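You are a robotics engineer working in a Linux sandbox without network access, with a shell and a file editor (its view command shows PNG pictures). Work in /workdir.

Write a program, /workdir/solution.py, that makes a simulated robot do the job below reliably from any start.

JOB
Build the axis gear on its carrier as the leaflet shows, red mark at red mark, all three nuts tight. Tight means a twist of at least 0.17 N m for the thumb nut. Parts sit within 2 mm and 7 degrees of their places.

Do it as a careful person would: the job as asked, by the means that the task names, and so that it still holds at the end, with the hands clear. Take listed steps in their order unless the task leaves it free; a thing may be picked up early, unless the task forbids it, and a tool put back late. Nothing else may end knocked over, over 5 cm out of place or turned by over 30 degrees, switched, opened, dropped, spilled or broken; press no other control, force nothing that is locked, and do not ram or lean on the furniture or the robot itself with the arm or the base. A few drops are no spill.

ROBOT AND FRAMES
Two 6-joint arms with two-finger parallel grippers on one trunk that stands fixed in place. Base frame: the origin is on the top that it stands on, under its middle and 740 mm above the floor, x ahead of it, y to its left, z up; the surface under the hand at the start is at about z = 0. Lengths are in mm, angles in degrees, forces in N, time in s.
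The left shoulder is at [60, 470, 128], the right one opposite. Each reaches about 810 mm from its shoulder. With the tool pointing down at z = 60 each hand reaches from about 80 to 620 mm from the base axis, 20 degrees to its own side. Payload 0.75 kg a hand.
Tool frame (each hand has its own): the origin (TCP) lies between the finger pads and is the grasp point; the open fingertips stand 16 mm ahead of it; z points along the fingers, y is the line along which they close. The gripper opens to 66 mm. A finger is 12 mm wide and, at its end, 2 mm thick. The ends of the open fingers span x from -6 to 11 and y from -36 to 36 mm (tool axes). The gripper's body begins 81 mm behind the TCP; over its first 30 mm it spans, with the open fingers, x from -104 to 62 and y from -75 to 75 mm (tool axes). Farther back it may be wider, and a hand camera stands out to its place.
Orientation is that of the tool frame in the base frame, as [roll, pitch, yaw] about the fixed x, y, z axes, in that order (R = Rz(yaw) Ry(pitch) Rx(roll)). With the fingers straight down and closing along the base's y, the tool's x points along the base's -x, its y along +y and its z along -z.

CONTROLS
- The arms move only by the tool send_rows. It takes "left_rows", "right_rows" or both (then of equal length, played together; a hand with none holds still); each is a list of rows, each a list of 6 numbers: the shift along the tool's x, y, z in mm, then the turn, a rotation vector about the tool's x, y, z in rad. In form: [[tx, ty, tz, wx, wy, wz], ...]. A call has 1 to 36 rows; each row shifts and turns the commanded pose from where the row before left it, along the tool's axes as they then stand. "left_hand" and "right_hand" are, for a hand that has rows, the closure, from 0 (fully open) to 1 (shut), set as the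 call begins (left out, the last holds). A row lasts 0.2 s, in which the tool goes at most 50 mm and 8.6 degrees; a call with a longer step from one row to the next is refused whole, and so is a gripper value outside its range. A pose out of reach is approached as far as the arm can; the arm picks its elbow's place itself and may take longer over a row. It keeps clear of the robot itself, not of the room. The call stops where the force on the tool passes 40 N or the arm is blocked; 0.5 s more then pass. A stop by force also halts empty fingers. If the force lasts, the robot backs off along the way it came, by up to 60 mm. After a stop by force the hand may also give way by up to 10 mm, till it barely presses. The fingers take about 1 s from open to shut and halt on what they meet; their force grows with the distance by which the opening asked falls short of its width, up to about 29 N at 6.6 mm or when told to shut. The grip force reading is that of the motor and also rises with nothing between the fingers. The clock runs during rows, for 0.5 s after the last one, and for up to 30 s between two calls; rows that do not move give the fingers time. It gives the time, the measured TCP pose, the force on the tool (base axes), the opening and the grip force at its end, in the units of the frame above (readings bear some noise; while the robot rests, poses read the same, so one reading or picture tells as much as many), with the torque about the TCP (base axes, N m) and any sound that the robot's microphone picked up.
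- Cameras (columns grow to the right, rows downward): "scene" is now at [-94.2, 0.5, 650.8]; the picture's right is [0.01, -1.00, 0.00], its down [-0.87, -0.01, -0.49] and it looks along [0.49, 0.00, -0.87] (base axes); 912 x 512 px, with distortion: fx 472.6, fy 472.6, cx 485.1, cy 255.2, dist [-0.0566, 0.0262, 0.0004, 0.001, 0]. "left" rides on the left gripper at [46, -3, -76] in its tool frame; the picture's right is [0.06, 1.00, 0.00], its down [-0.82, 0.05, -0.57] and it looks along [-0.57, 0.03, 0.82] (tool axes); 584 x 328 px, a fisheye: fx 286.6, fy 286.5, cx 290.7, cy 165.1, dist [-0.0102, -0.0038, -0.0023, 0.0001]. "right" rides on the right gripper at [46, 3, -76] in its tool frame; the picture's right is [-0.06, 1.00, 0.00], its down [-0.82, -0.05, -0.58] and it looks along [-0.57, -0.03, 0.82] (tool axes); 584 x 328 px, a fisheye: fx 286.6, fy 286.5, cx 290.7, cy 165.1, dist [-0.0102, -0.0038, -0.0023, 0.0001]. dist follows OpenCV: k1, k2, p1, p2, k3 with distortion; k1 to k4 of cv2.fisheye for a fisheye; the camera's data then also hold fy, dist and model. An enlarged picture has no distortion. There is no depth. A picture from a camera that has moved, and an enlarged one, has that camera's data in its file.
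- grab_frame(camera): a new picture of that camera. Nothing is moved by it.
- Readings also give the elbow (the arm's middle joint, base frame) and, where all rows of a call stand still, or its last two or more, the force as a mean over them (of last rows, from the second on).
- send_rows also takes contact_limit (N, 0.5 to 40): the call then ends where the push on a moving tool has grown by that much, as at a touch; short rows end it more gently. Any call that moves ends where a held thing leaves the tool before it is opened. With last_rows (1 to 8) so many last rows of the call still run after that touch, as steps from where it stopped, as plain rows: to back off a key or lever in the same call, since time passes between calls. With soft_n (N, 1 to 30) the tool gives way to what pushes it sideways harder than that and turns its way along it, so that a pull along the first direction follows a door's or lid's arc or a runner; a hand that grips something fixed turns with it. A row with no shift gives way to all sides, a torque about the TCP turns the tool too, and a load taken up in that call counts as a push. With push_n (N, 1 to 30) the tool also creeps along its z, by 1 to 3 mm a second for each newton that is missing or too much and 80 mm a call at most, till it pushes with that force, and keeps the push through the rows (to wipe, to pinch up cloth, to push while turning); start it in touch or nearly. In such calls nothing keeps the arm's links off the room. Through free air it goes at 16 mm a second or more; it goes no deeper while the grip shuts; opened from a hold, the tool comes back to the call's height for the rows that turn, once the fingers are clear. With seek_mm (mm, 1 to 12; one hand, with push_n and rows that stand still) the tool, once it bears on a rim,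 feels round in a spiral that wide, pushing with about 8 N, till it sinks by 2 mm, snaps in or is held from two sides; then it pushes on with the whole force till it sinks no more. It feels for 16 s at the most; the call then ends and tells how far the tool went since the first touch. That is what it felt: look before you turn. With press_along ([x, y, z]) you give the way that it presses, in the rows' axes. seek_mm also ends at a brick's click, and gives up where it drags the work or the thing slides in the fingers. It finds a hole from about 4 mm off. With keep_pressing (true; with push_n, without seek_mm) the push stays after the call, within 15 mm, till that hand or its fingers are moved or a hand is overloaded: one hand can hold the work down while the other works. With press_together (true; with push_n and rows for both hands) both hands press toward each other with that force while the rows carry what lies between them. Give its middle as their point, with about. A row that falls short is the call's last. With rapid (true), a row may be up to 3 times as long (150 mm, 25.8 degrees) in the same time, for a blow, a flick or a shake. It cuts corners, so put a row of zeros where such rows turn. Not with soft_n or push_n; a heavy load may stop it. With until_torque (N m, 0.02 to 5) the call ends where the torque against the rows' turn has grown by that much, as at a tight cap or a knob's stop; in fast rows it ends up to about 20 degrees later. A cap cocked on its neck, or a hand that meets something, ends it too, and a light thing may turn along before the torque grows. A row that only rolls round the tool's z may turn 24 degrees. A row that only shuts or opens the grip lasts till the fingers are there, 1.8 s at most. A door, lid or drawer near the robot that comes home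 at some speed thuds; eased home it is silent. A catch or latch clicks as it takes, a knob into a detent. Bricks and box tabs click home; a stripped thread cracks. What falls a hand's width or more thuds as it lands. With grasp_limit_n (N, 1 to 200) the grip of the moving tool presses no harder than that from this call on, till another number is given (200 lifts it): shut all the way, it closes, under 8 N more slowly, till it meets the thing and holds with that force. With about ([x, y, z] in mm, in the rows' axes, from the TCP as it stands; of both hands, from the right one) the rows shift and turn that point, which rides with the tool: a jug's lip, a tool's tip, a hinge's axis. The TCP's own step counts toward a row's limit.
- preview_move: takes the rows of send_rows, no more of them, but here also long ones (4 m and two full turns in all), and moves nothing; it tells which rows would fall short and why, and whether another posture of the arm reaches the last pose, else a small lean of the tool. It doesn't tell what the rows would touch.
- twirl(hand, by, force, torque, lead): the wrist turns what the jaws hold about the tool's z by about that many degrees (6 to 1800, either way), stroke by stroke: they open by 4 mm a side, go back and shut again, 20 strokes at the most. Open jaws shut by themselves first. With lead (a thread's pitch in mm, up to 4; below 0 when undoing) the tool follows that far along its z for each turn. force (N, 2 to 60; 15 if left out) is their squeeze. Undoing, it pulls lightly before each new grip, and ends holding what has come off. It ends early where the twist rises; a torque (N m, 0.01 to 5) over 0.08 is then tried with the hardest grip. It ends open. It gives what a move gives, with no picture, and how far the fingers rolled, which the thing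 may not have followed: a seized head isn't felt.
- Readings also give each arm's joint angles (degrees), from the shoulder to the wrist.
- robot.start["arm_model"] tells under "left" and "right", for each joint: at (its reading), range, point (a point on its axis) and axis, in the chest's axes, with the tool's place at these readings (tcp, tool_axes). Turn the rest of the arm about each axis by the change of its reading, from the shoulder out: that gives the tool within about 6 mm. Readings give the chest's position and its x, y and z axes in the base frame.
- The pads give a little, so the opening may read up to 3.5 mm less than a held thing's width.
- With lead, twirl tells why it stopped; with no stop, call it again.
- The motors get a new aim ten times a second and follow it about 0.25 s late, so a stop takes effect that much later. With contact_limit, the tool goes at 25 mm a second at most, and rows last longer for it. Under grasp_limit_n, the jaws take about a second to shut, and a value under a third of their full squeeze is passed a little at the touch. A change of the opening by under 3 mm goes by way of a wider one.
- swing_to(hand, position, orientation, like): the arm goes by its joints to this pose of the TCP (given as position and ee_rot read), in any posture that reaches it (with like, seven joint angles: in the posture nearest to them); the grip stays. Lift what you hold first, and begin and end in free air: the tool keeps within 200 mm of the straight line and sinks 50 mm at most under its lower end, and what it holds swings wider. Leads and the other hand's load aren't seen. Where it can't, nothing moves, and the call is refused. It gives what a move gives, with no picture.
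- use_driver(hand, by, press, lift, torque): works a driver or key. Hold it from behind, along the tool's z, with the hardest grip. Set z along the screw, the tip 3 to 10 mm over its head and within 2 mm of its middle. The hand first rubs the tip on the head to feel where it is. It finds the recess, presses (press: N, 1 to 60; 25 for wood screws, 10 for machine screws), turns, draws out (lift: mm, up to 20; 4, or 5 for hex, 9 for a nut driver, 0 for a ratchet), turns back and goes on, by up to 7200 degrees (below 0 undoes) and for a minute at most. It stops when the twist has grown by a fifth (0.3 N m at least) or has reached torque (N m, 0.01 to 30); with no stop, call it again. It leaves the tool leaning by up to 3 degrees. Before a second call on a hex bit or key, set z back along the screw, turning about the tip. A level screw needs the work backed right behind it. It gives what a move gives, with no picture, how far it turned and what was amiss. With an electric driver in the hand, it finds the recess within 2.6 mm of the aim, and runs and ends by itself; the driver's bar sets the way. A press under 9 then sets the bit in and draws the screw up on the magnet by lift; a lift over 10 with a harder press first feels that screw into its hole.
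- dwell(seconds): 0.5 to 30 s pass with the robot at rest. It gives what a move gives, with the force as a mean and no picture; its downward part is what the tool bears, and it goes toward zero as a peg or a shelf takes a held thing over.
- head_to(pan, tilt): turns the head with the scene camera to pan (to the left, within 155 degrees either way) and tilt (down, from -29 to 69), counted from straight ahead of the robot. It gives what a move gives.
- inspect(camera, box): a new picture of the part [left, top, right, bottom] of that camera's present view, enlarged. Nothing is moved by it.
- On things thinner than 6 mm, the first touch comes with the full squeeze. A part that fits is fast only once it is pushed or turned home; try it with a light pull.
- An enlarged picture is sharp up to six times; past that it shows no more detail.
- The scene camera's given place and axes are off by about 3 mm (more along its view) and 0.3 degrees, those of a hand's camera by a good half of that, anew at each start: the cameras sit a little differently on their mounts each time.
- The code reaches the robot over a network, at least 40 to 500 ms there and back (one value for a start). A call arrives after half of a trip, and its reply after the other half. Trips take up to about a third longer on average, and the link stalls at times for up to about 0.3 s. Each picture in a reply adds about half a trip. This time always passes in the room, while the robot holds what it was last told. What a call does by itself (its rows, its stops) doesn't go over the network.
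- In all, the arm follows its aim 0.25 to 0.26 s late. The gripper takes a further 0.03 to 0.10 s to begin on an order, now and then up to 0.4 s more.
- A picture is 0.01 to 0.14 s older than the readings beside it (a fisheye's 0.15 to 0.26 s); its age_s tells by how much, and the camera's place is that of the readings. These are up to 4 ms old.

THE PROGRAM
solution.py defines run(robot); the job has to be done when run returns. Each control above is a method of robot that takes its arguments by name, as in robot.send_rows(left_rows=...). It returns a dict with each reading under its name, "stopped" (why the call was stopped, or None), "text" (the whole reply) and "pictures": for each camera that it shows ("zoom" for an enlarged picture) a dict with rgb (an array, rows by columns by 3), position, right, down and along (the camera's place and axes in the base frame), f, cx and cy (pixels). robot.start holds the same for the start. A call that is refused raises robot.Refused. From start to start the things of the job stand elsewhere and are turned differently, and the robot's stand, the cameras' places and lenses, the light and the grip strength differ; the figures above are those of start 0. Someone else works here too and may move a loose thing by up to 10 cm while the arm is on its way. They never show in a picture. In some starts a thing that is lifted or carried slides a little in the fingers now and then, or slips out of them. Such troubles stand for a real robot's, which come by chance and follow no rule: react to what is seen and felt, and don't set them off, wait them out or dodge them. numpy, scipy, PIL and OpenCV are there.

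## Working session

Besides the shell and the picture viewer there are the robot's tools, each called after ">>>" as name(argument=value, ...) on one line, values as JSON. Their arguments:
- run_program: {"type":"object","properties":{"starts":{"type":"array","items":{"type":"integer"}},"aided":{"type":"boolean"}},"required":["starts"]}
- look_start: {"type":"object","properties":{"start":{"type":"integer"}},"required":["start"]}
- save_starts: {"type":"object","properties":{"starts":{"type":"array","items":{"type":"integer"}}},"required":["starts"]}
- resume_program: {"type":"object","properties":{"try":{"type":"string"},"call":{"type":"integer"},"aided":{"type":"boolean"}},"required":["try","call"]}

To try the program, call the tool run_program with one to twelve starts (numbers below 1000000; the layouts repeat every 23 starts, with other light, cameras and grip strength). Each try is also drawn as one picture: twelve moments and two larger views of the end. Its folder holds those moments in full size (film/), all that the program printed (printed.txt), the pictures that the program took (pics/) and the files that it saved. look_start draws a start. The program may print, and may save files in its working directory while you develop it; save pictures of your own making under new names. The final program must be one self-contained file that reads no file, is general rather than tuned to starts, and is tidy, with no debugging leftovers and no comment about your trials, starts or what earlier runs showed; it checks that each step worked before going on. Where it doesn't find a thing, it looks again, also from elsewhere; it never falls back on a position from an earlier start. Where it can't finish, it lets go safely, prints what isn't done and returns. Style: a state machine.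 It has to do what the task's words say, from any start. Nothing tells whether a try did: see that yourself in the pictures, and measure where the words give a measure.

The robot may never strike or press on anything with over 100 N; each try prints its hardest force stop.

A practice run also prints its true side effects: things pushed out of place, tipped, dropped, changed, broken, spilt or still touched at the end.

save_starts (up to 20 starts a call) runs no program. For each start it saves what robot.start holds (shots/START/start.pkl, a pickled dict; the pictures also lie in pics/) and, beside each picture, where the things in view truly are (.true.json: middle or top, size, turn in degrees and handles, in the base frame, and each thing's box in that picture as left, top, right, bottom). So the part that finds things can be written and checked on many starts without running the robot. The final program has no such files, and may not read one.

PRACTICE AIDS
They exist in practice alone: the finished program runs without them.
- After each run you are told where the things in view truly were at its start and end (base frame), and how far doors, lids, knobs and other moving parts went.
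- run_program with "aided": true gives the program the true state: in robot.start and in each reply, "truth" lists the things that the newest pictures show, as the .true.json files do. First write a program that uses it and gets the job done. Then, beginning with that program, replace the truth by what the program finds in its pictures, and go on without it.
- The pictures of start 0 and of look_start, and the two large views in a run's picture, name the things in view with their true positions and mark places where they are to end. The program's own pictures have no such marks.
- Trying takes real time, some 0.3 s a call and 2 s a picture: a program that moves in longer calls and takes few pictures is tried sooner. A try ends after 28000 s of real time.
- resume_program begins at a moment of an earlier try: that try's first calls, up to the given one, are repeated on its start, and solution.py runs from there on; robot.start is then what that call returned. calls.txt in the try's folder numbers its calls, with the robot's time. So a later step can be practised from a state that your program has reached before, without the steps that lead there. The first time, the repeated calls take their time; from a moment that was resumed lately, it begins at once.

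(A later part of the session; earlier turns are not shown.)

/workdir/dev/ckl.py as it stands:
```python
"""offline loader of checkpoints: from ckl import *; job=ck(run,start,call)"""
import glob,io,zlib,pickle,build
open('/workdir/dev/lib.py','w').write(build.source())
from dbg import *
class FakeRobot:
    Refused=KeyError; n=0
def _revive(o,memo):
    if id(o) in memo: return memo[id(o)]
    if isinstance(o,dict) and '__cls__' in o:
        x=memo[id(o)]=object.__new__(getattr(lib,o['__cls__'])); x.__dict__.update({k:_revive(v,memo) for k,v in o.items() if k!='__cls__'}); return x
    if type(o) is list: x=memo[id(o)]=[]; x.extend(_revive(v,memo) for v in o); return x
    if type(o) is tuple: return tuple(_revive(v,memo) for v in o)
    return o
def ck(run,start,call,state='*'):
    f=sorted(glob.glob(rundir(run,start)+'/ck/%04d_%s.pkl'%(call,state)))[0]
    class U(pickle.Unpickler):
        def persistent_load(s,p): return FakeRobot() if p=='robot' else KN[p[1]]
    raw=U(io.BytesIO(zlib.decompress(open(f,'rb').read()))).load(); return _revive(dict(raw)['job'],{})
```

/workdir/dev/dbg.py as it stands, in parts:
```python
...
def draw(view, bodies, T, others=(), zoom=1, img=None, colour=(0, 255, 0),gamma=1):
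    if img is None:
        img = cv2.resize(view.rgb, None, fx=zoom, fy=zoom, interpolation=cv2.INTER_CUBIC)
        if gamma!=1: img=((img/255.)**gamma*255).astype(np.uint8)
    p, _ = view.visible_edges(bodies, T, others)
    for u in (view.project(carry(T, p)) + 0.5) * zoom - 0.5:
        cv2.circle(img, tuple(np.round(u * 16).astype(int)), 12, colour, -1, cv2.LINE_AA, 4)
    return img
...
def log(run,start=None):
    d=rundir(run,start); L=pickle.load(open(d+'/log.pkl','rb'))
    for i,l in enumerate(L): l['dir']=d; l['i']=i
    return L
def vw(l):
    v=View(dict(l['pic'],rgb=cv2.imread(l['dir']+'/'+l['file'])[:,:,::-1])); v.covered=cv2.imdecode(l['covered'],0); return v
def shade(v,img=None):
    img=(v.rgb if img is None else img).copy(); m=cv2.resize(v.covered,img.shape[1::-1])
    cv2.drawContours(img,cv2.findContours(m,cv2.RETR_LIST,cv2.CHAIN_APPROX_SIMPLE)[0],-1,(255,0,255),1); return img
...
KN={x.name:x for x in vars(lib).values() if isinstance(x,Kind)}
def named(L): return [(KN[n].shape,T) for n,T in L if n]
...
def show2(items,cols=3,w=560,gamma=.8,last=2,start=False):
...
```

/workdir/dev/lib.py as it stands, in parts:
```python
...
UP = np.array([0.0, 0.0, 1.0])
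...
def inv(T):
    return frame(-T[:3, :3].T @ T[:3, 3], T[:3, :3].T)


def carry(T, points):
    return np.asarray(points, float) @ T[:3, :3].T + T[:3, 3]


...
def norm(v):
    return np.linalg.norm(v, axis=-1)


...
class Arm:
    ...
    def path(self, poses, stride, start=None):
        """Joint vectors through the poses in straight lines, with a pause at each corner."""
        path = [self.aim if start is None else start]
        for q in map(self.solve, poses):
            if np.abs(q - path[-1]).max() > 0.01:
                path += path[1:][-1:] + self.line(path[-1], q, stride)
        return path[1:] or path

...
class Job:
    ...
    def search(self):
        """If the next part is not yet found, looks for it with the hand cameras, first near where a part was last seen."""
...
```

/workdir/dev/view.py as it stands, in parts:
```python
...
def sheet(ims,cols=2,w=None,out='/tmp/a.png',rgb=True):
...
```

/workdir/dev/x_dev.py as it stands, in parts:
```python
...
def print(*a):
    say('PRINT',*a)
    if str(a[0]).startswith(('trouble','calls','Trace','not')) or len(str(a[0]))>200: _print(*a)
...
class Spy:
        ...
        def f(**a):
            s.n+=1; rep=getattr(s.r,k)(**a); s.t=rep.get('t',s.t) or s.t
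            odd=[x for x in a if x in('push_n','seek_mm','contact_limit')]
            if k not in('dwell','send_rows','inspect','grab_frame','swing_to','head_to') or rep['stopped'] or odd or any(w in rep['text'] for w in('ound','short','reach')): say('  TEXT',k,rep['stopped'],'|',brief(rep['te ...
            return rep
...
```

```bash
cd /workdir; grep -h RESULT runs/023_start120/trace.txt | cut -c1-200; echo;  grep -h RESULT runs/023_start115/trace.txt| cut -c1-200; echo; grep -h RESULT runs/023_start125/trace.txt| cut -c1-200; echo; grep -h RESULT runs/023_start135/trace.txt| cut -c1-200; grep -h "miss" runs/023_start115/trace.txt | cut -c1-150 | head -12
```

```text
[61 107] RESULT depth 9.5 speed 35: d0 9.8 tilt 3.8 d 10.3 w 5.9 seen True | tilt 4.2 d 9.8 w 6.0 seen True F 22.0
[71 126] RESULT depth 13.5 speed 35: d0 10.3 FAIL the left arm was stopped: stopped in row 10 (left hand): the held thin [231.05 167.71  93.6 ]
[114 213] RESULT depth 7.5 speed 35: d0 7.0 FAIL the left arm was stopped: stopped in row 9 (left hand): the held thing [321.85 280.39  98.17]
[142 274] RESULT depth 13.5 speed 20: d0 11.8 FAIL the left arm was stopped: stopped in row 15 (left hand): the held thin [280.96 119.66 148.09]

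[61 96] RESULT depth 9.5 speed 35: d0 9.1 tilt 2.2 d 10.1 w 5.8 seen True | tilt 2.4 d 10.1 w 5.8 seen True F 23.3
[76 121] RESULT depth 13.5 speed 35: d0 10.0 tilt 2.0 d 10.4 w 5.7 seen True | tilt 2.2 d 10.6 w 5.7 seen True F 23.0
[85 136] RESULT depth 7.5 speed 35: d0 7.9 FAIL the left arm was stopped: stopped in row 11 (left hand): the held thin [359.19 173.44 110.13]
[115 192] RESULT depth 13.5 speed 20: d0 10.1 tilt 3.0 d 10.7 w 5.2 seen True | tilt 3.2 d 10.5 w 5.2 seen True F 23.0
[129 218] RESULT depth 9.5 speed 20: d0 9.9 tilt 2.2 d 10.8 w 5.1 seen True | tilt 2.3 d 10.6 w 5.1 seen True F 22.2
[144 244] RESULT depth 13.5 speed 35: d0 9.9 tilt 3.6 d 10.3 w 5.4 seen True | tilt 4.0 d 10.4 w 5.3 seen True F 23.0
[159 268] RESULT depth 13.5 speed 50: d0 10.1 tilt 3.5 d 10.1 w 5.4 seen True | tilt 4.0 d 10.3 w 5.4 seen True F 23.6
[173 292] RESULT depth 9.5 speed 35: d0 10.0 tilt 2.4 d 10.4 w 5.5 seen True | tilt 2.9 d 10.5 w 5.5 seen True F 23.0
[188 318] RESULT depth 13.5 speed 35: d0 10.2 tilt 3.0 d 10.3 w 5.6 seen True | tilt 3.9 d 10.4 w 5.7 seen True F 23.5

[59 105] RESULT depth 9.5 speed 35: d0 9.0 FAIL the left arm was stopped: stopped in row 12 (left hand): the held thin [355.04 100.4  138.72]

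[61 104] RESULT depth 9.5 speed 35: d0 9.4 tilt 2.1 d 10.1 w 5.5 seen True | tilt 2.2 d 9.9 w 5.6 seen True F 24.4
[76 134] RESULT depth 13.5 speed 35: d0 10.6 tilt 2.3 d 10.4 w 6.1 seen True | tilt 2.3 d 9.5 w 6.1 seen True F 23.8
[85 153] RESULT depth 7.5 speed 35: d0 7.1 FAIL the left arm was stopped: stopped in row 19 (left hand): the held thin [321.87  85.31 170.02]
[54 83]   miss [0.76 0.76 0.42] dq [-0.13 -0.11  0.08 -0.05 -0.12 -0.07] F [ 1.  -0.8  2.3]
[54 83]   miss [0.76 0.76 0.42] dq [-0.13 -0.11  0.08 -0.05 -0.12 -0.07] F [ 1.  -0.8  2.3]
[68 107]   miss [-0.04  0.2  -0.29] dq [ 0.03 -0.08  0.18 -0.12 -0.24  0.33] F [ 1.6 -0.7  3.4]
[69 108]   miss [-0.25 -0.18  3.5 ] dq [ 0.11 -0.49 -0.03 -0.15  0.33  0.38] F [-3.1  2.6 11.3]
[83 132]   miss [ 0.5  -0.29 -0.38] dq [ 0.03  0.11 -0.09 -0.09 -0.06 -0.16] F [ 2.5 -0.2  1.8]
[83 132]   miss [ 0.5  -0.29 -0.38] dq [ 0.03  0.11 -0.09 -0.09 -0.06 -0.16] F [ 2.5 -0.2  1.8]
[107 176]   miss [ 1.67 -0.45 -0.2 ] dq [-0.15  0.14 -0.19  0.11 -0.17  0.07] F [1.3 0.5 1.6]
[108 177]   miss [ 1.5  -0.41  3.38] dq [-0.02 -0.27 -0.31 -0.17  0.28  0.06] F [ 1.7 -0.9 10.6]
[122 204]   miss [ 0.2   0.59 -0.42] dq [-0.09 -0.18  0.38  0.03 -0.5   0.01] F [ 1.7 -0.9  7.2]
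[122 204]   miss [ 0.2   0.59 -0.42] dq [-0.09 -0.18  0.38  0.03 -0.5   0.01] F [ 1.7 -0.9  7.2]
[136 230]   miss [ 0.54 -0.46 -0.38] dq [ 0.14  0.14 -0.15 -0.32  0.    0.45] F [1.4 0.7 7.1]
[137 231]   miss [ 0.43 -0.57  3.64] dq [ 0.1  -0.27 -0.38 -0.18  0.61  0.14] F [ 1.3  0.9 11.5]
```

```bash
cd /workdir/dev; cat > t44.py <<'E'
from ckl import *
import re,os,sys
n=0
for d in sorted(glob.glob('/workdir/runs/0*_start*')):
    r=int(d.split('/')[-1][:3]); st=int(d.split('start')[-1])
    if r<int(sys.argv[1]) or not os.path.exists(d+'/trace.txt') or r==23: continue
    state=['']; look=None
    for l in open(d+'/trace.txt').read().splitlines():
        if '] ==' in l: state=l.split('==')[1].split()
        if ' look ' in l: look=l.split()[-1]
        if ' best ' in l and state[0] in('bring','insert','set_down'):
            v=np.array(re.search(r'\[([^\]]*)\] rivals',l)[1].split(),float); sh=float(l.split('share')[1].split()[0]); n+=1
            if (norm(v[:3])>3.8 or norm(v[3:5])>5 or sh<.38) and 'ring' not in l: print(r,st,look,state[0],l.split('best')[1][:110])
print(n)
E
python t44.py 17
```

```text
17 1 120 insert  thumb nut share 0.46 n 120 [  3.99   0.07  -0.75   0.95 -14.46   0.11] rivals 0.41@5 0.46@7 0.45@7
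17 1 121 insert  thumb nut share 0.57 n 123 [-0.05  0.25 -7.39  0.25 -2.38  0.05] rivals 0.43@6 0.51@3
17 1 127 insert  thumb nut share 0.64 n 122 [-1.8  -0.22 -4.05  0.41  6.91  0.05] rivals 0.25@4 0.47@2 0.44@2
17 1 128 insert  thumb nut share 0.63 n 149 [-4.79  0.09 -2.09 -0.18 13.9   0.05] rivals 0.24@4
17 6 94 bring  pin share 0.51 n 194 [ -0.14  -1.2   -2.    -0.05 -13.53   0.01] rivals 0.42@1 0.46@4 0.52@3
17 6 95 insert  pin share 0.58 n 203 [-3.7  -2.56 -1.14 -2.57 -0.34  0.  ] rivals 0.33@5 0.53@4 0.43@8
17 6 96 insert  pin share 0.26 n 208 [-1.2   1.29 -1.36 -1.62  1.81  0.  ] rivals 0.21@9 0.13@13 0.21@8
17 6 97 set_down  pin share 0.20 n 77 [10.47  1.83 -0.33 -0.51  1.46  0.  ] rivals 0.05@9 0.17@3 0.12@7
18 1 23 bring  sleeve share 0.74 n 176 [ 0.82  0.59 -9.02 -0.42 -0.58  0.  ] rivals 0.45@7 0.38@6
18 4 23 bring  sleeve share 0.35 n 166 [ 0.3  -1.75  0.01 -1.49 -0.89  0.  ] rivals 0.27@15 0.18@13 0.24@10
19 108 115 bring  pin share 0.36 n 112 [ 0.01 -0.96  0.43 -3.83  0.26  0.  ] rivals 0.25@3 0.19@3 0.25@5
19 109 50 bring  black cam share 0.66 n 154 [ 0.27  1.38 -2.02 -4.45 -2.97  0.12] rivals 0.14@3
19 109 58 bring  sleeve share 0.38 n 167 [ 3.72  1.03 -4.04 -0.04  4.03 -0.  ] rivals 0.23@5 0.38@1 0.19@15
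19 109 59 insert  sleeve share 0.51 n 151 [-2.21 -0.12  4.49 -0.18 -3.96 -0.  ] rivals 0.41@5 0.28@15 0.32@10
20 117 85 bring  pin share 0.80 n 134 [-0.99  0.4   5.1   0.36 -0.28 -0.  ] rivals 0.38@17 0.45@12 0.43@19
20 128 56 bring  black cam share 0.69 n 169 [  2.58  -0.79   0.78   0.48 -14.64  -0.11] rivals 0.60@2 0.54@7
21 122 61 bring  sleeve share 0.25 n 158 [ 1.4  -0.53 -0.07 -0.14  0.38 -0.  ] rivals 0.23@17 0.27@17 0.18@17
21 126 101 insert  pin share 0.79 n 174 [ 11.21   1.16  -0.62   1.19 -13.74   0.12] rivals 0.66@12 0.75@8
21 126 102 insert  pin share 0.36 n 195 [-18.51  -0.17  -6.71   0.48  12.34  -0.29] rivals 0.15@19 0.31@2 0.29@2
21 126 103 set_down  pin share 0.54 n 202 [ 1.59 -0.21 -6.86 -0.45 -4.8   0.07] rivals 0.28@7 0.54@3 0.34@17
21 126 146 insert  thumb nut share 0.50 n 129 [ 1.44 -0.02 -4.54 -0.25  1.81  0.  ] rivals 0.49@1 0.33@6
21 130 122 bring  thumb nut share 0.23 n 135 [-7.76 -0.34 -0.34 -1.44 -9.38 -0.1 ] rivals 0.15@7 0.30@23 0.22@17
1036
```

```bash
cd /workdir/dev; cat t36.py | head -20; python t36.py 17 18 19 20 21 | cut -c1-200
```

```text
from ckl import *
import re,sys,os
for d in sorted(sum([glob.glob('/workdir/runs/%03d_start*'%int(a)) for a in sys.argv[1:]],[])):
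    if not os.path.exists(d+'/trace.txt'): continue
    run,st=int(d.split('/')[-1][:3]),int(d.split('start')[-1]); L=open(d+'/trace.txt').read().splitlines(); carries=0
    for i,l in enumerate(L):
        carries+= '== bring' in l or '== set_down' in l
        if 'PRINT trouble' in l and ('left the tool' in l or 'not seen in the hand' in l):
            call=int(l[1:].split()[0]); job=ck(run,st,call,'recover'); a=job.arm; p=job.plan
            state=[x for x in L[:i] if '] ==' in x][-1].split('==')[1][:22]
            at=carry(a.pose,job.held[:3,3]) if job.held is not None else a.pose[:3,3]
            row=re.search(r'row (\d+)',l)
            print(run,st,'carry',carries,state,'row',row and row[1],'from',p.part.place[:2].round(),'hand moved %.0f'%norm((at-p.part.place)[:2]),'z %.0f'%at[2],'to base %.0f'%norm((at-job.room.base.place)[:2]),'whole %.0f'%norm((p.goal[:3,3]-p.part.place)[:2]),'w',a.width)
17 1 carry 3  bring blue disc row 9 from [284. 466.] hand moved 2 z 64 to base 393 whole 398 w 0.0
17 1 carry 21  insert thumb nut row 5 from [120.  75.] hand moved 221 z 96 to base 30 whole 219 w 0.4
17 6 carry 15  insert pin row None from [ 306. -136.] hand moved 1 z 55 to base 53 whole 0 w 10.2
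19 108 carry 3  bring gold cam row 9 from [257. 238.] hand moved 3 z 60 to base 219 whole 224 w 0.1
19 108 carry 5  bring blue disc row 11 from [292. 422.] hand moved 44 z 70 to base 357 whole 404 w 0.0
19 109 carry 3  bring blue disc row 9 from [201. 429.] hand moved 4 z 66 to base 416 whole 423 w 0.2
20 122 carry 1  bring ring row 9 from [158. 246.] hand moved 2 z 65 to base 199 whole 201 w 0.1
20 122 carry 3  bring gold cam row 12 from [422. 450.] hand moved 117 z 74 to base 296 whole 416 w 0.0
20 122 carry 16  bring pin row 11 from [ 81. -19.] hand moved 54 z 55 to base 157 whole 160 w 0.0
21 122 carry 1  bring ring row 9 from [158. 246.] hand moved 3 z 65 to base 199 whole 201 w 0.0
21 122 carry 8  bring sleeve row None from [143. -78.] hand moved 199 z 97 to base 28 whole 200 w 12.7
21 122 carry 18  bring pin row 8 from [  90. -273.] hand moved 4 z 63 to base 378 whole 335 w 0.0
21 125 carry 1  bring ring row None from [334. 183.] hand moved 172 z 46 to base 84 whole 216 w 15.9
21 125 carry 2  set_down ring row 14 from [334. 183.] hand moved 85 z 87 to base 142 whole 53 w 0.1
21 125 carry 3  bring ring row 10 from [318. 114.] hand moved 3 z 84 to base 143 whole 146 w 0.1
21 125 carry 4  insert ring row 9 from [325. 130.] hand moved 164 z 50 to base 2 whole 163 w 0.0
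21 125 carry 13  bring pin row 9 from [ 372. -203.] hand moved 5 z 58 to base 178 whole 140 w 0.1
21 125 carry 19  bring pin row 10 from [ 123. -155.] hand moved 24 z 64 to base 203 whole 192 w 0.0
21 125 carry 22  bring pin row 11 from [ 122. -154.] hand moved 49 z 62 to base 176 whole 173 w 0.1
21 130 carry 20  bring thumb nut row None from [120. -40.] hand moved 223 z 99 to base 29 whole 221 w 20.5
21 135 carry 1  bring ring row 21 from [258. 206.] hand moved 190 z 52 to base 5 whole 191 w 0.1
21 136 carry 3  bring blue disc row 8 from [204. 441.] hand moved 3 z 60 to base 432 whole 437 w 0.1
```

```bash
cd /workdir/dev; python - <<'E'
from ckl import *
show2([(21,122,[61]),(21,130,[122]),(21,126,[100,101,102,103]),(18,4,[23]),(19,108,[115])],4,400)
E
```

```text
(no output)
```

View /tmp/a.png

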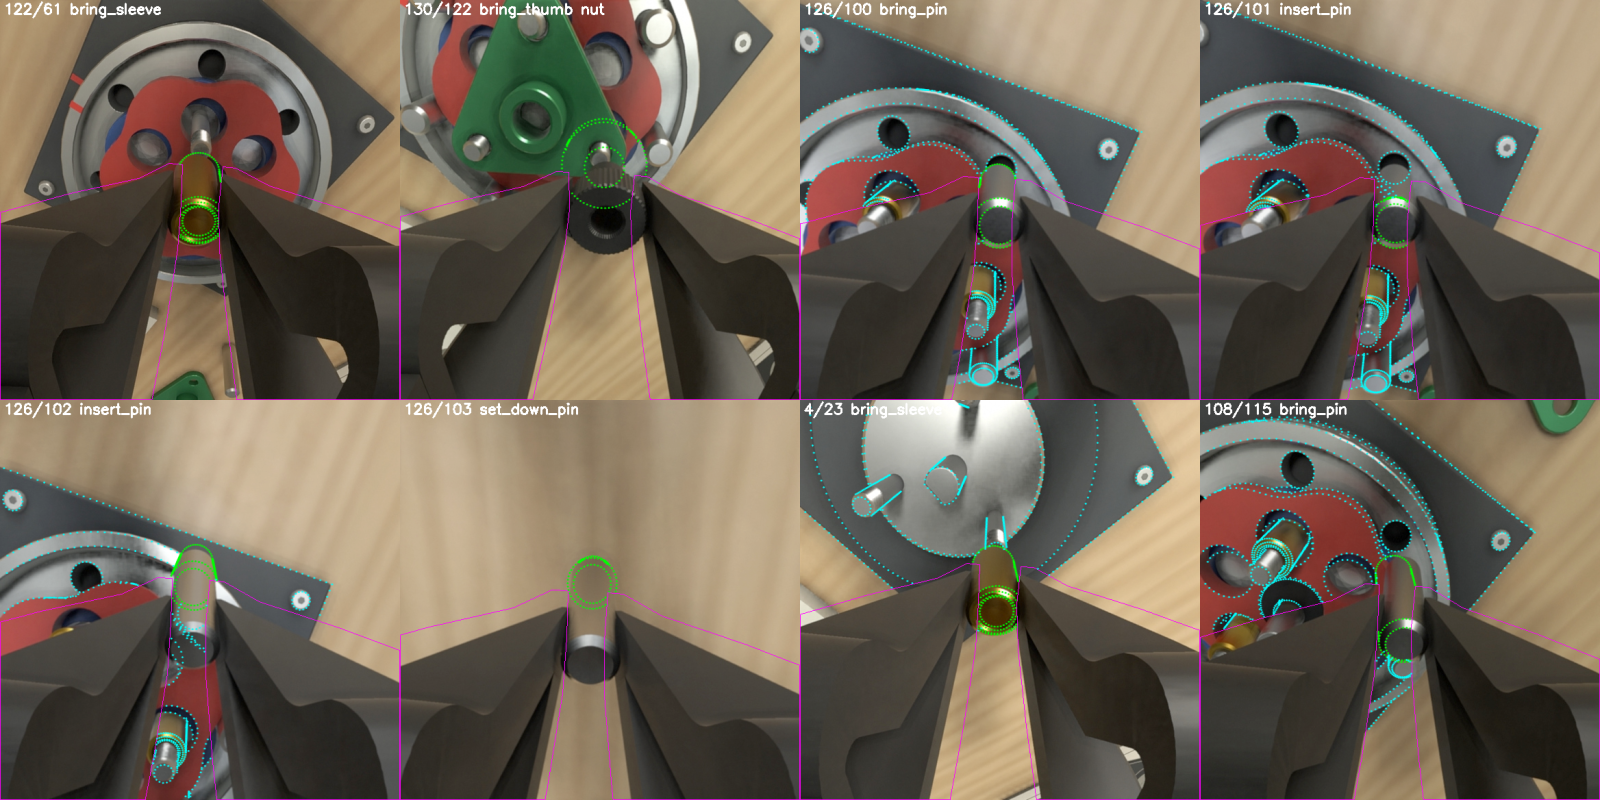

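```bash
cd /workdir/dev; python - <<'E'
from ckl import *
L=log(21,130); l=L[122]; v=vw(l); f=l['fits'][0]
img=((shade(v)/255.)**.5*255).astype(np.uint8)
a=draw(v,named(f['bodies']),f['start'],named(f['others']),img=img.copy(),colour=(255,0,0))
crop=lambda im:im[150:430,160:440]
l2=L[146]; v2=vw(l2); f2=l2['fits'][0]; img2=((shade(v2)/255.)**.5*255).astype(np.uint8)
b=draw(v2,named(f2['bodies']),f2['T'],named(f2['others']),img=img2.copy(),colour=(0,255,0))
sheet([crop(img),crop(a),crop(img2),crop(b)],4,400)
E
sed -n 630,660p ../runs/021_start130/trace.txt | cut -c1-170
```

```text
[412 662]   look 120
[412 662]     best thumb nut share 0.79 n 108 [ 0.72  0.64 -0.33 -0.16 -0.06  0.  ] rivals 0.36@12 0.42@8
[414 666]   grip 33 -> 32.5 0.0
[415 668] == choose thumb nut
[415 668] == approach thumb nut left lean 0 cost 5.8  thumb nut [120.   -38.82   0.  ]
[419 676]   look 121
[419 676]     best thumb nut share 0.66 n 169 [-1.   -0.23  0.28 -0.    0.   -0.  ] rivals 
[419 676] == grasp thumb nut
[420 679]   miss [0.96 0.49 1.02] dq [-0.16  0.   -0.21  0.13  0.41  0.16] F [-0.3 -1.   3.3]
[421 680]   grip 0 -> 20.5 33.1
[421 680] == bring thumb nut
[424 685]   look 122
[424 685]     best thumb nut share 0.23 n 135 [-7.76 -0.34 -0.34 -1.44 -9.38 -0.1 ] rivals 0.15@7 0.30@23 0.22@17
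[424 685] PRINT trouble: the thumb nut is not seen in the hand
[424 685] == recover thumb nut
[424 685] == set_down thumb nut
[427 692]   look 123
[427 692]     best thumb nut share 0.53 n 126 [ 1.37  1.99  1.16 -0.38  1.81 -0.  ] rivals 0.20@9 0.27@7 0.23@12
[429 696]   grip 33 -> 32.1 0.0
[430 697] == choose thumb nut
[430 697] == approach thumb nut left lean 0 cost 9.8  thumb nut [157.5  116.47   0.  ]
[433 700]   look 124
[433 700]     best thumb nut share 0.65 n 168 [-0.09  0.71 -0.08 -0.01  0.01  0.  ] rivals 
[433 700] == grasp thumb nut
[434 703]   miss [ 0.7  -0.71 -0.11] dq [-0.19  0.01  0.    0.25 -0.25 -0.17] F [ 0.5 -1.6  2.4]
[435 704]   grip 0 -> 20.6 32.9
[435 704] == bring thumb nut
[438 709]   look 125
[438 709]     best thumb nut share 0.58 n 116 [ 1.03  1.33 -0.13 -0.58  0.23  0.  ] rivals 0.45@2 0.27@9
[438 709]     fit base share 0.39 n 1356 [ 0.86  0.4   0.16  0.03  0.52 -0.15]
[438 709] == insert thumb nut
```

View /tmp/a.png

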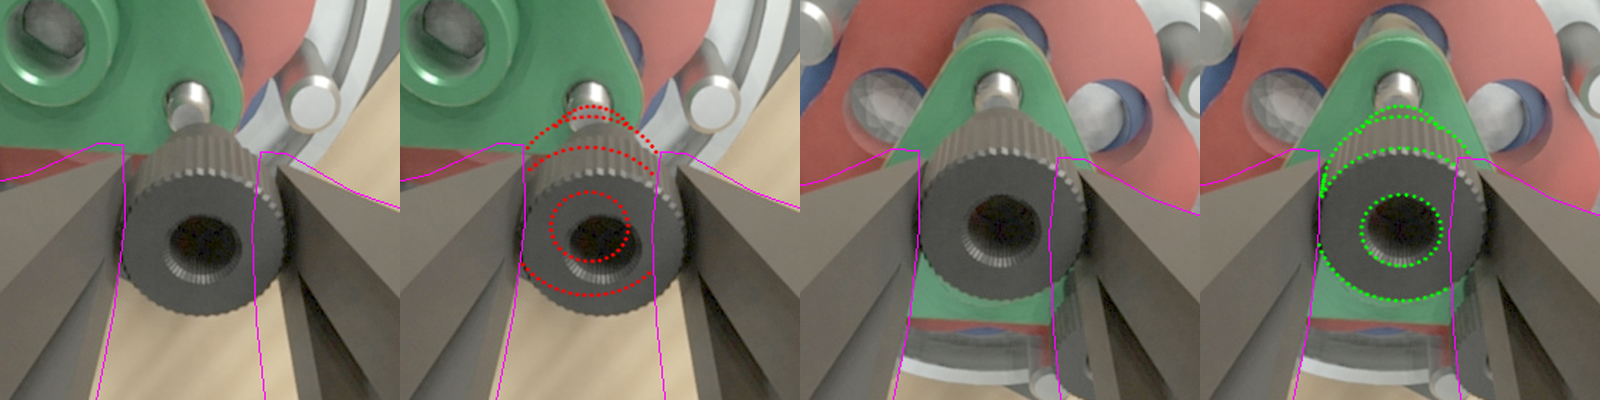

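```bash
cd /workdir/dev; cat > t45.py <<'E'
from ckl import *
import os,sys
for d in sorted(glob.glob('/workdir/runs/0*_start*')):
    r=int(d.split('/')[-1][:3]); st=int(d.split('start')[-1])
    if r not in map(int,sys.argv[1:]) or not os.path.exists(d+'/log.pkl'): continue
    try: L=log(r,st)
    except Exception: continue
    R={'left':[],'right':[]}
    for l in L:
        if l['tag'] in('bring_pin','bring_sleeve','bring_thumb nut') and l['fits']:
            f=l['fits'][0]
            if f['share']>.5:
                k=KN[f['bodies'][0][0]]; p=UP*(k.height-5); R[l['side']].append(carry(inv(l['tool'])@f['T'],p)-carry(inv(l['tool'])@f['start'],p))
    j=ck(r,st,int(sorted(glob.glob(d+'/ck/*'))[-1].split('/')[-1][:4]))
    if any(R.values()): print(r,st,*['| %s n%d med %s sd %s mount %s'%(s[0],len(v),np.median(v,0).round(1),np.std(v,0).round(1),a.errors[9:12].round(1)) for (s,v),a in zip(R.items(),j.arms) if v])
E
python t45.py 19 20 21
```

```text
19 100 | l n4 med [-0.7  0.8 -0.5] sd [0.5 0.3 0.1] mount [-0.5  0.4 -0.6] | r n9 med [-0.3  0.1 -0.1] sd [0.4 0.3 0.4] mount [-0.5 -0.1 -1. ]
19 108 | l n3 med [-1.1  1.8 -0.6] sd [0.3 0.5 0.2] mount [-0.5  0.1 -2.6] | r n7 med [-0.9  0.9 -1.4] sd [0.2 0.2 1. ] mount [ 1.  -0.9  3.7]
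19 109 | l n4 med [-1.1  1.1 -0.5] sd [0.9 0.3 0.5] mount [-0.7  0.3  0.7] | r n8 med [-0.3 -0.1 -0.5] sd [0.6 0.3 0.4] mount [-1.2 -0.7  1.9]
19 111 | l n10 med [-0.4 -0.1 -0.8] sd [0.5 0.4 0.6] mount [2.7 0.1 1.3] | r n3 med [-0.3  0.5 -0.6] sd [0.2 0.1 0.8] mount [-0.2  0.5  1.8]
20 115 | l n1 med [-0.2 -0.1 -1.4] sd [0. 0. 0.] mount [ 0.2 -1.1  0.3] | r n12 med [-0.6 -0.9 -0.8] sd [0.6 0.2 0.8] mount [-0.  -0.2 -2. ]
20 117 | l n8 med [-0.5  0.4 -0.9] sd [0.4 0.3 1.6] mount [-0.2  1.4  0.5] | r n5 med [ 0.1 -0.2 -0.4] sd [0.6 0.3 0.5] mount [ 0.9  0.9 -0.5]
20 122 | l n7 med [-0.1 -1.4 -0.7] sd [0.6 0.3 0.5] mount [0.3 1.2 0.9] | r n2 med [-0.5 -0.2 -0.3] sd [0.6 0.4 0.7] mount [1.4 0.1 2.7]
20 124 | l n4 med [-0.3 -0.4 -1.3] sd [0.3 0.3 0.4] mount [0.2 0.  0.2] | r n8 med [-0.6  0.2 -0.4] sd [0.3 0.2 1. ] mount [-0.6  0.8  0.4]
20 127 | r n12 med [-0.  -1.4 -0.5] sd [0.6 0.2 0.8] mount [-3.4  0.9  3.8]
20 128 | r n13 med [-0.6 -0.8 -0. ] sd [0.4 0.3 0.5] mount [ 0.6 -2.1 -1.7]
20 129 | r n12 med [-0.3 -0.5 -0.4] sd [0.7 0.2 0.6] mount [ 1.3 -1.5  2.8]
21 120 | l n6 med [-0.2  0.2 -0.5] sd [0.4 0.5 0.7] mount [-1.2 -0.6 -0.4] | r n7 med [-0.4 -0.5 -0.2] sd [0.4 0.2 0.6] mount [-0.3  1.   1.9]
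21 122 | l n8 med [ 0.2 -1.6 -0.8] sd [0.7 0.2 1. ] mount [0.2 1.  1.1] | r n3 med [-0.1 -0.6 -0.4] sd [0.4 0.4 0.4] mount [1.2 0.1 3.1]
21 125 | r n12 med [ 0.2 -0.2 -0.4] sd [0.4 0.1 0.8] mount [-2.  -2.4  1.3]
21 126 | l n4 med [-0.2  0.6 -0.5] sd [0.2 0.4 0.2] mount [ 1.2 -0.5  1.9] | r n9 med [-0.5  0.6 -0.1] sd [0.5 0.2 0.8] mount [ 0.6  0.2 -1.6]
21 130 | l n3 med [-0.9  1.9 -0.2] sd [0.4 0.2 0.5] mount [ 1.2 -0.  -2.9] | r n8 med [-0.5  0.5 -0.4] sd [0.8 0.2 0.3] mount [0.5 1.1 1.1]
21 133 | l n10 med [-0.4  0.8 -0.5] sd [0.4 0.5 0.7] mount [-0.3  1.7  2.8] | r n3 med [-0.6  0.4 -1.3] sd [0.2 0.7 0.8] mount [ 0.8 -0.7 -1.7]
21 136 | r n2 med [-0.3 -0.  -1. ] sd [0.7 0.  0.2] mount [ 1.2 -3.7  0.8]
```

```bash
cd /workdir/dev; awk -F'[][ ]' '$2>=432 && $2<=500' ../runs/021_start120/trace.txt | grep -v "fit base\|look" | cut -c1-175 | sed 's/  */ /g' | head -110
```

```text
[434 802] best thumb nut share 0.54 n 109 [ 0.46 0.11 0.05 -0.42 0.17 -0. ] rivals 0.49@2 0.26@12 0.43@5
[434 802] == insert thumb nut
[435 805] miss [ 0.2 -1.02 0.3 ] dq [ 0.04 0.24 -0.45 0. 0.26 0.06] F [ 0.6 -0.4 2.6]
[437 806] best thumb nut share 0.54 n 108 [-0.67 -0.13 0.86 -0.19 -0.35 -0. ] rivals 0.31@16 0.29@13
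[438 810] miss [-0.12 0.61 1.47] dq [ 0.07 0.03 -0.33 -0.19 0.54 0.09] F [ 2.7 -2.7 10.3]
[440 812] best thumb nut share 0.53 n 108 [ 0.34 0.1 -0.54 -0.32 0.23 0. ] rivals 0.35@10 0.35@8 0.42@1
[440 812] STUD True [-0.32 0.4 6.89]
[440 812] == screw thumb nut
[441 816] turn pos [292.5 46.46 110.76] d [-0.53 0.6 1.03] q6 -154.2/-155.0 w 20.4 Fz 7.8 Tz 0.07
[441 816] miss [-0.5 0.64 1.02] dq [ 0.1 0.05 -0.28 -0.2 0.58 0.81] F [ 1. -1.9 7.8]
[442 820] back pos [295.34 46.28 109.58] d [-0.73 -2.07 -4.41] q6 154.3/155.0 w 31.7 Fz 0.3 Tz -0.06
[442 820] miss [-0.79 -2.07 -4.43] dq [ 0.18 0.67 -0.24 0.04 -0.16 -0.69] F [ 3.4 -6.4 0.3]
[443 823] back pos [295.62 48.39 111.57] d [-0.44 0.04 -2.42] q6 154.8/155.0 w 31.7 Fz -1.1 Tz -0.05
[443 823] miss [-0.46 0.04 -2.43] dq [ 0.01 0.19 0.16 0.08 -0.15 -0.18] F [ 2.8 -6.9 -1.1]
[444 827] turn pos [291.99 47.17 110.86] d [-1.04 0.25 -2.06] q6 -153.7/-155.0 w 20.8 Fz 1.2 Tz 0.1
[444 827] miss [-0.99 0.32 -2.08] dq [ 0.16 0.26 -0.03 -0.17 0.22 1.31] F [ 3.4 -7.3 1.2]
[445 831] back pos [296.45 47.88 112.09] d [ 0.38 -0.48 -0.82] q6 154.8/155.0 w 31.8 Fz 0.3 Tz -0.03
[445 831] miss [ 0.37 -0.48 -0.82] dq [-0.01 0.16 -0.1 -0. -0.05 -0.18] F [ 4. -7.4 0.3]
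[446 836] turn pos [292.3 46.96 110.66] d [-0.73 0.04 -1.17] q6 -153.4/-155.0 w 20.6 Fz -0.8 Tz 0.07
[446 836] miss [-0.66 0.12 -1.19] dq [ 0.1 0.17 -0.04 -0.06 0.16 1.62] F [ 4.7 -8.6 -0.8]
[447 840] back pos [296.34 48.5 111.78] d [ 0.27 0.14 -0.05] q6 155.4/155.0 w 32.0 Fz -0.8 Tz -0.05
[447 840] miss [ 0.3 0.14 -0.06] dq [-0.01 0.06 -0.08 -0.07 0.1 0.42] F [ 3.3 -6. -0.8]
[448 845] turn pos [292.31 46.95 110.96] d [-0.72 0.03 0.2 ] q6 -153.5/-155.0 w 20.6 Fz 0.3 Tz 0.1
[448 845] miss [-0.65 0.11 0.18] dq [ 0.07 0.22 -0.39 0.02 0.6 1.5 ] F [ 2.9 -6.6 0.3]
[449 850] back pos [297.23 48.92 109.48] d [ 1.17 0.56 -1.28] q6 155.1/155.0 w 31.7 Fz -1.2 Tz -0.06
[449 850] miss [ 1.19 0.56 -1.28] dq [-0.2 0.12 0.04 0.1 -0.09 0.12] F [ 3.8 -5.2 -1.2]
[450 855] turn pos [291.98 47.17 109.35] d [-1.04 0.25 -0.33] q6 -154.0/-155.0 w 20.8 Fz 0.0 Tz 0.06
[450 855] miss [-1. 0.29 -0.36] dq [ 0.16 0.24 -0.32 -0.16 0.6 1.01] F [ 4.2 -7.5 0. ]
[451 859] back pos [296.14 48.7 110.78] d [0.08 0.33 1.1 ] q6 155.0/155.0 w 31.8 Fz 0.4 Tz -0.05
[451 859] miss [0.08 0.33 1.1 ] dq [-0. -0.04 -0.15 -0.07 0.27 0.03] F [ 3.7 -7. 0.4]
[452 864] turn pos [292.1 46.95 110.08] d [-0.92 0.02 1.48] q6 -153.6/-155.0 w 21.0 Fz 1.4 Tz 0.11
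[452 864] miss [-0.86 0.09 1.47] dq [ 0.15 -0.05 -0.21 -0.15 0.4 1.41] F [ 3.1 -7.4 1.4]
[453 868] back pos [297.24 48.7 109.38] d [1.19 0.33 0.77] q6 154.9/155.0 w 32.3 Fz 1.1 Tz -0.06
[453 868] miss [1.19 0.33 0.77] dq [-0.15 0.04 -0.21 0.03 0.19 -0.1 ] F [ 4.3 -7.1 1.1]
[454 870] turn pos [299.06 47.72 109.13] d [0.16 0.51 0.68] q6 111.2/110.0 w 20.9 Fz -2.5 Tz 0.13
[454 870] miss [0.22 0.45 0.69] dq [-0.01 -0.46 0.63 -0.1 -0.67 1.22] F [ 1.5 -2.6 -2.5]
[455 871] turn pos [300.59 44.34 108.96] d [ 0.48 -0.03 0.67] q6 66.2/65.0 w 20.9 Fz -5.0 Tz 0.15
[455 871] miss [ 0.48 -0.12 0.64] dq [-0.09 -0.63 0.92 0.1 -1.19 1.23] F [-0.9 -0.2 -5. ]
[456 872] turn pos [299.39 40.73 109.24] d [ 0.43 -0.78 1.1 ] q6 21.5/20.0 w 20.9 Fz -4.8 Tz 0.09
[456 872] miss [ 0.35 -0.86 1.05] dq [-0.05 -0.41 0.47 0.13 -0.81 1.54] F [-0.3 -0.7 -4.8]
[457 874] turn pos [295.88 39.47 109.03] d [-0.25 -0.85 1.05] q6 -23.3/-25.0 w 20.9 Fz 0.0 Tz 0.04
[457 874] miss [-0.37 -0.85 1.01] dq [ 0.03 -0.35 0.38 0.11 -0.63 1.7 ] F [ 1.4 -2.7 0. ]
[458 875] turn pos [292.53 40.56 108.89] d [-0.78 -0.91 1.06] q6 -68.6/-70.0 w 20.9 Fz -0.3 Tz 0.09
[458 875] miss [-0.84 -0.85 1.05] dq [ 0.07 0.02 -0.24 0.16 0.19 1.43] F [ 2.7 -7.5 -0.3]
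[459 876] turn pos [291.2 43.86 108.59] d [-0.94 -0.41 0.92] q6 -113.8/-115.0 w 20.9 Fz 1.5 Tz 0.09
[459 876] miss [-0.94 -0.33 0.92] dq [ 0.1 -0.03 -0.12 0.05 0.19 1.24] F [ 3.7 -7.3 1.5]
[460 877] turn pos [292.1 46.96 108.37] d [-0.97 0.14 0.84] q6 -153.7/-155.0 w 20.9 Fz 0.3 Tz 0.07
[460 877] miss [-0.92 0.2 0.83] dq [ 0.12 -0.03 -0.11 -0.08 0.31 1.34] F [ 3.3 -6.1 0.3]
[461 882] back pos [296.03 48.41 107.67] d [-0.03 0.03 0.02] q6 154.8/155.0 w 31.8 Fz 0.2 Tz -0.08
[461 882] miss [-0.04 0.03 0.02] dq [ 0.03 0.02 -0.03 -0.08 0.05 -0.15] F [ 4.3 -7.7 0.2]
[462 883] turn pos [299.37 47.94 107.63] d [0.46 0.72 0.13] q6 111.0/110.0 w 20.8 Fz -5.5 Tz 0.17
[462 883] miss [0.52 0.66 0.15] dq [-0.09 -0.47 0.75 0. -0.82 1.02] F [-0.2 0.4 -5.5]
[463 885] turn pos [301.1 44.54 107.63] d [0.99 0.17 0.29] q6 66.4/65.0 w 20.7 Fz -6.0 Tz 0.11
[463 885] miss [0.99 0.05 0.28] dq [-0.17 -0.36 0.55 0.14 -0.77 1.44] F [-1. -0.5 -6. ]
[464 886] turn pos [299.5 40.62 107.62] d [ 0.54 -0.89 0.44] q6 21.5/20.0 w 20.7 Fz -1.6 Tz 0.13
[464 886] miss [ 0.46 -0.97 0.4 ] dq [-0.04 -0.22 0.28 0.1 -0.63 1.54] F [ 1.9 -3.8 -1.6]
[465 887] turn pos [296.06 41.51 107.59] d [-0.07 1.19 0.56] q6 -23.5/-25.0 w 20.9 Fz 0.1 Tz 0.27
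[465 887] == tighten thumb nut
[466 890] back pos [297.55 49.21 107.97] d [1.49 0.84 0.32] q6 154.8/155.0 w 32.0 Fz 0.0 Tz -0.05
[466 890] miss [1.5 0.84 0.3 ] dq [-0.22 0.14 -0.3 0.04 0.37 -0.19] F [ 4.6 -8.3 0. ]
[467 892] turn pos [297.84 50.21 107.88] d [0.4 2.07 0.3 ] q6 136.4/135.0 w 21.0 Fz 0.3 Tz 0.18
[468 893] turn pos [301.47 51.44 107.89] d [2.8 4. 0.38] q6 116.3/115.0 w 20.8 Fz -0.8 Tz 0.21
[469 895] turn pos [306.08 50.49 109.29] d [6.49 4.13 1.84] q6 96.5/95.0 w 19.6 Fz -2.5 Tz 0.19
[470 896] turn pos [314.86 51.03 111.13] d [14.77 6. 3.75] q6 76.0/75.0 w 0.2 Fz -1.8 Tz 0.08
[470 896] PRINT trouble: the thumb nut is not between the fingers
[470 896] == recover thumb nut
[470 896] TWISTS []
[470 896] == release thumb nut
[471 898] grip 28.8 -> 29.0 0.1
[472 900] == check thumb nut
[474 901] best thumb nut share 0.55 n 167 [-0.34 -0.29 0.5 -0.16 0.3 0. ] rivals 0.38@2
[474 901] SEAT thumb nut [-0.34 -0.29 0.5 -0.16 0.3 0. ]
[474 901] PRINT trouble: the thumb nut sits badly
[474 901] == choose thumb nut
[474 901] == approach thumb nut left lean 0 cost 5.5 thumb nut [294.79 44.81 71.8 ]
[477 905] best thumb nut share 0.59 n 168 [ 0.38 0.85 0.13 -0.02 0.01 -0. ] rivals 
[477 905] == grasp thumb nut
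[478 908] miss [ 0.97 -0.94 2.93] dq [ 0.03 0.09 -0.72 -0.18 0.55 0.14] F [ 1. -1.2 2.1]
[479 911] miss [-0.86 -0.45 0.43] dq [ 0.15 -0.08 0.05 -0.09 -0.04 0.3 ] F [ 0.6 -0.2 1.8]
[480 912] grip 0 -> 21.0 22.3
[480 912] == screw thumb nut
[481 913] turn pos [295.15 40.99 105.27] d [ 0.45 -0.05 -0.01] q6 -39.0/-40.1 w 21.2 Fz 1.2 Tz 0.18
[481 913] miss [ 0.37 -0.03 -0.01] dq [-0.09 0.15 -0.25 0.11 0.23 1.08] F [ 0.9 -1.6 1.2]
[482 914] turn pos [291.31 40.79 103.67] d [-0.97 -2.1 -1.45] q6 -84.1/-85.1 w 21.2 Fz 3.0 Tz 0.22
[482 914] == tighten thumb nut
[483 918] back pos [297.25 47.73 101.04] d [ 1.14 -0.94 -6.39] q6 154.1/155.0 w 31.7 Fz 0.4 Tz -0.02
[483 918] miss [ 1.08 -0.94 -6.42] dq [-0.11 1. -0.4 0.12 0.01 -0.95] F [ 4.8 -8.6 0.4]
[484 921] back pos [296.54 48.92 108.2 ] d [0.44 0.24 0.77] q6 154.8/155.0 w 31.7 Fz 0.6 Tz -0.02
[484 921] miss [0.44 0.24 0.78] dq [-0.11 -0.07 -0.04 0.12 0.05 -0.15] F [ 3.7 -5.8 0.6]
[485 923] turn pos [297.83 50.14 108.37] d [0.34 1.69 1.01] q6 136.3/135.0 w 20.7 Fz 0.3 Tz 0.15
[486 924] turn pos [301.15 51.15 108.49] d [2.43 3.4 1.2 ] q6 116.5/115.0 w 20.4 Fz -1.3 Tz 0.14
[487 926] turn pos [305.7 50.78 108.73] d [6.05 4.11 1.5 ] q6 96.6/95.0 w 19.7 Fz -1.4 Tz 0.26
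[488 927] turn pos [315.27 49.52 111.06] d [15.13 4.19 3.91] q6 76.5/75.0 w 0.2 Fz 2.2 Tz 0.08
[488 927] PRINT trouble: the thumb nut is not between the fingers
[488 927] == recover thumb nut
[488 927] TWISTS []
[488 927] == release thumb nut
[489 929] grip 28.8 -> 29.0 0.2
[490 930] == check thumb nut
[492 932] best thumb nut share 0.57 n 165 [-0.35 -0.35 0.48 -0.36 0.3 0. ] rivals 0.33@3
[492 932] SEAT thumb nut [-0.35 -0.35 0.48 -0.36 0.3 0. ]
[492 932] PRINT trouble: the thumb nut sits badly
[492 932] == choose thumb nut
[492 932] == approach thumb nut left lean 0 cost 9.5 thumb nut [294.73 44.8 71.78]
[495 936] best thumb nut share 0.60 n 168 [ 0.31 0.64 -0.08 -0.01 0.01 0. ] rivals 
[495 936] == grasp thumb nut
[496 939] miss [ 1.02 -1.1 2.17] dq [-0.07 0.13 -0.64 0.08 0.4 0. ] F [ 1.5 -0.2 3.6]
[497 942] miss [ 0.05 -0.3 0.18] dq [ 0.05 -0.12 0.17 -0.09 -0.27 -0.02] F [ 0.5 -0.6 2.3]
[498 943] grip 0 -> 21.0 21.9
[498 943] == screw thumb nut
```

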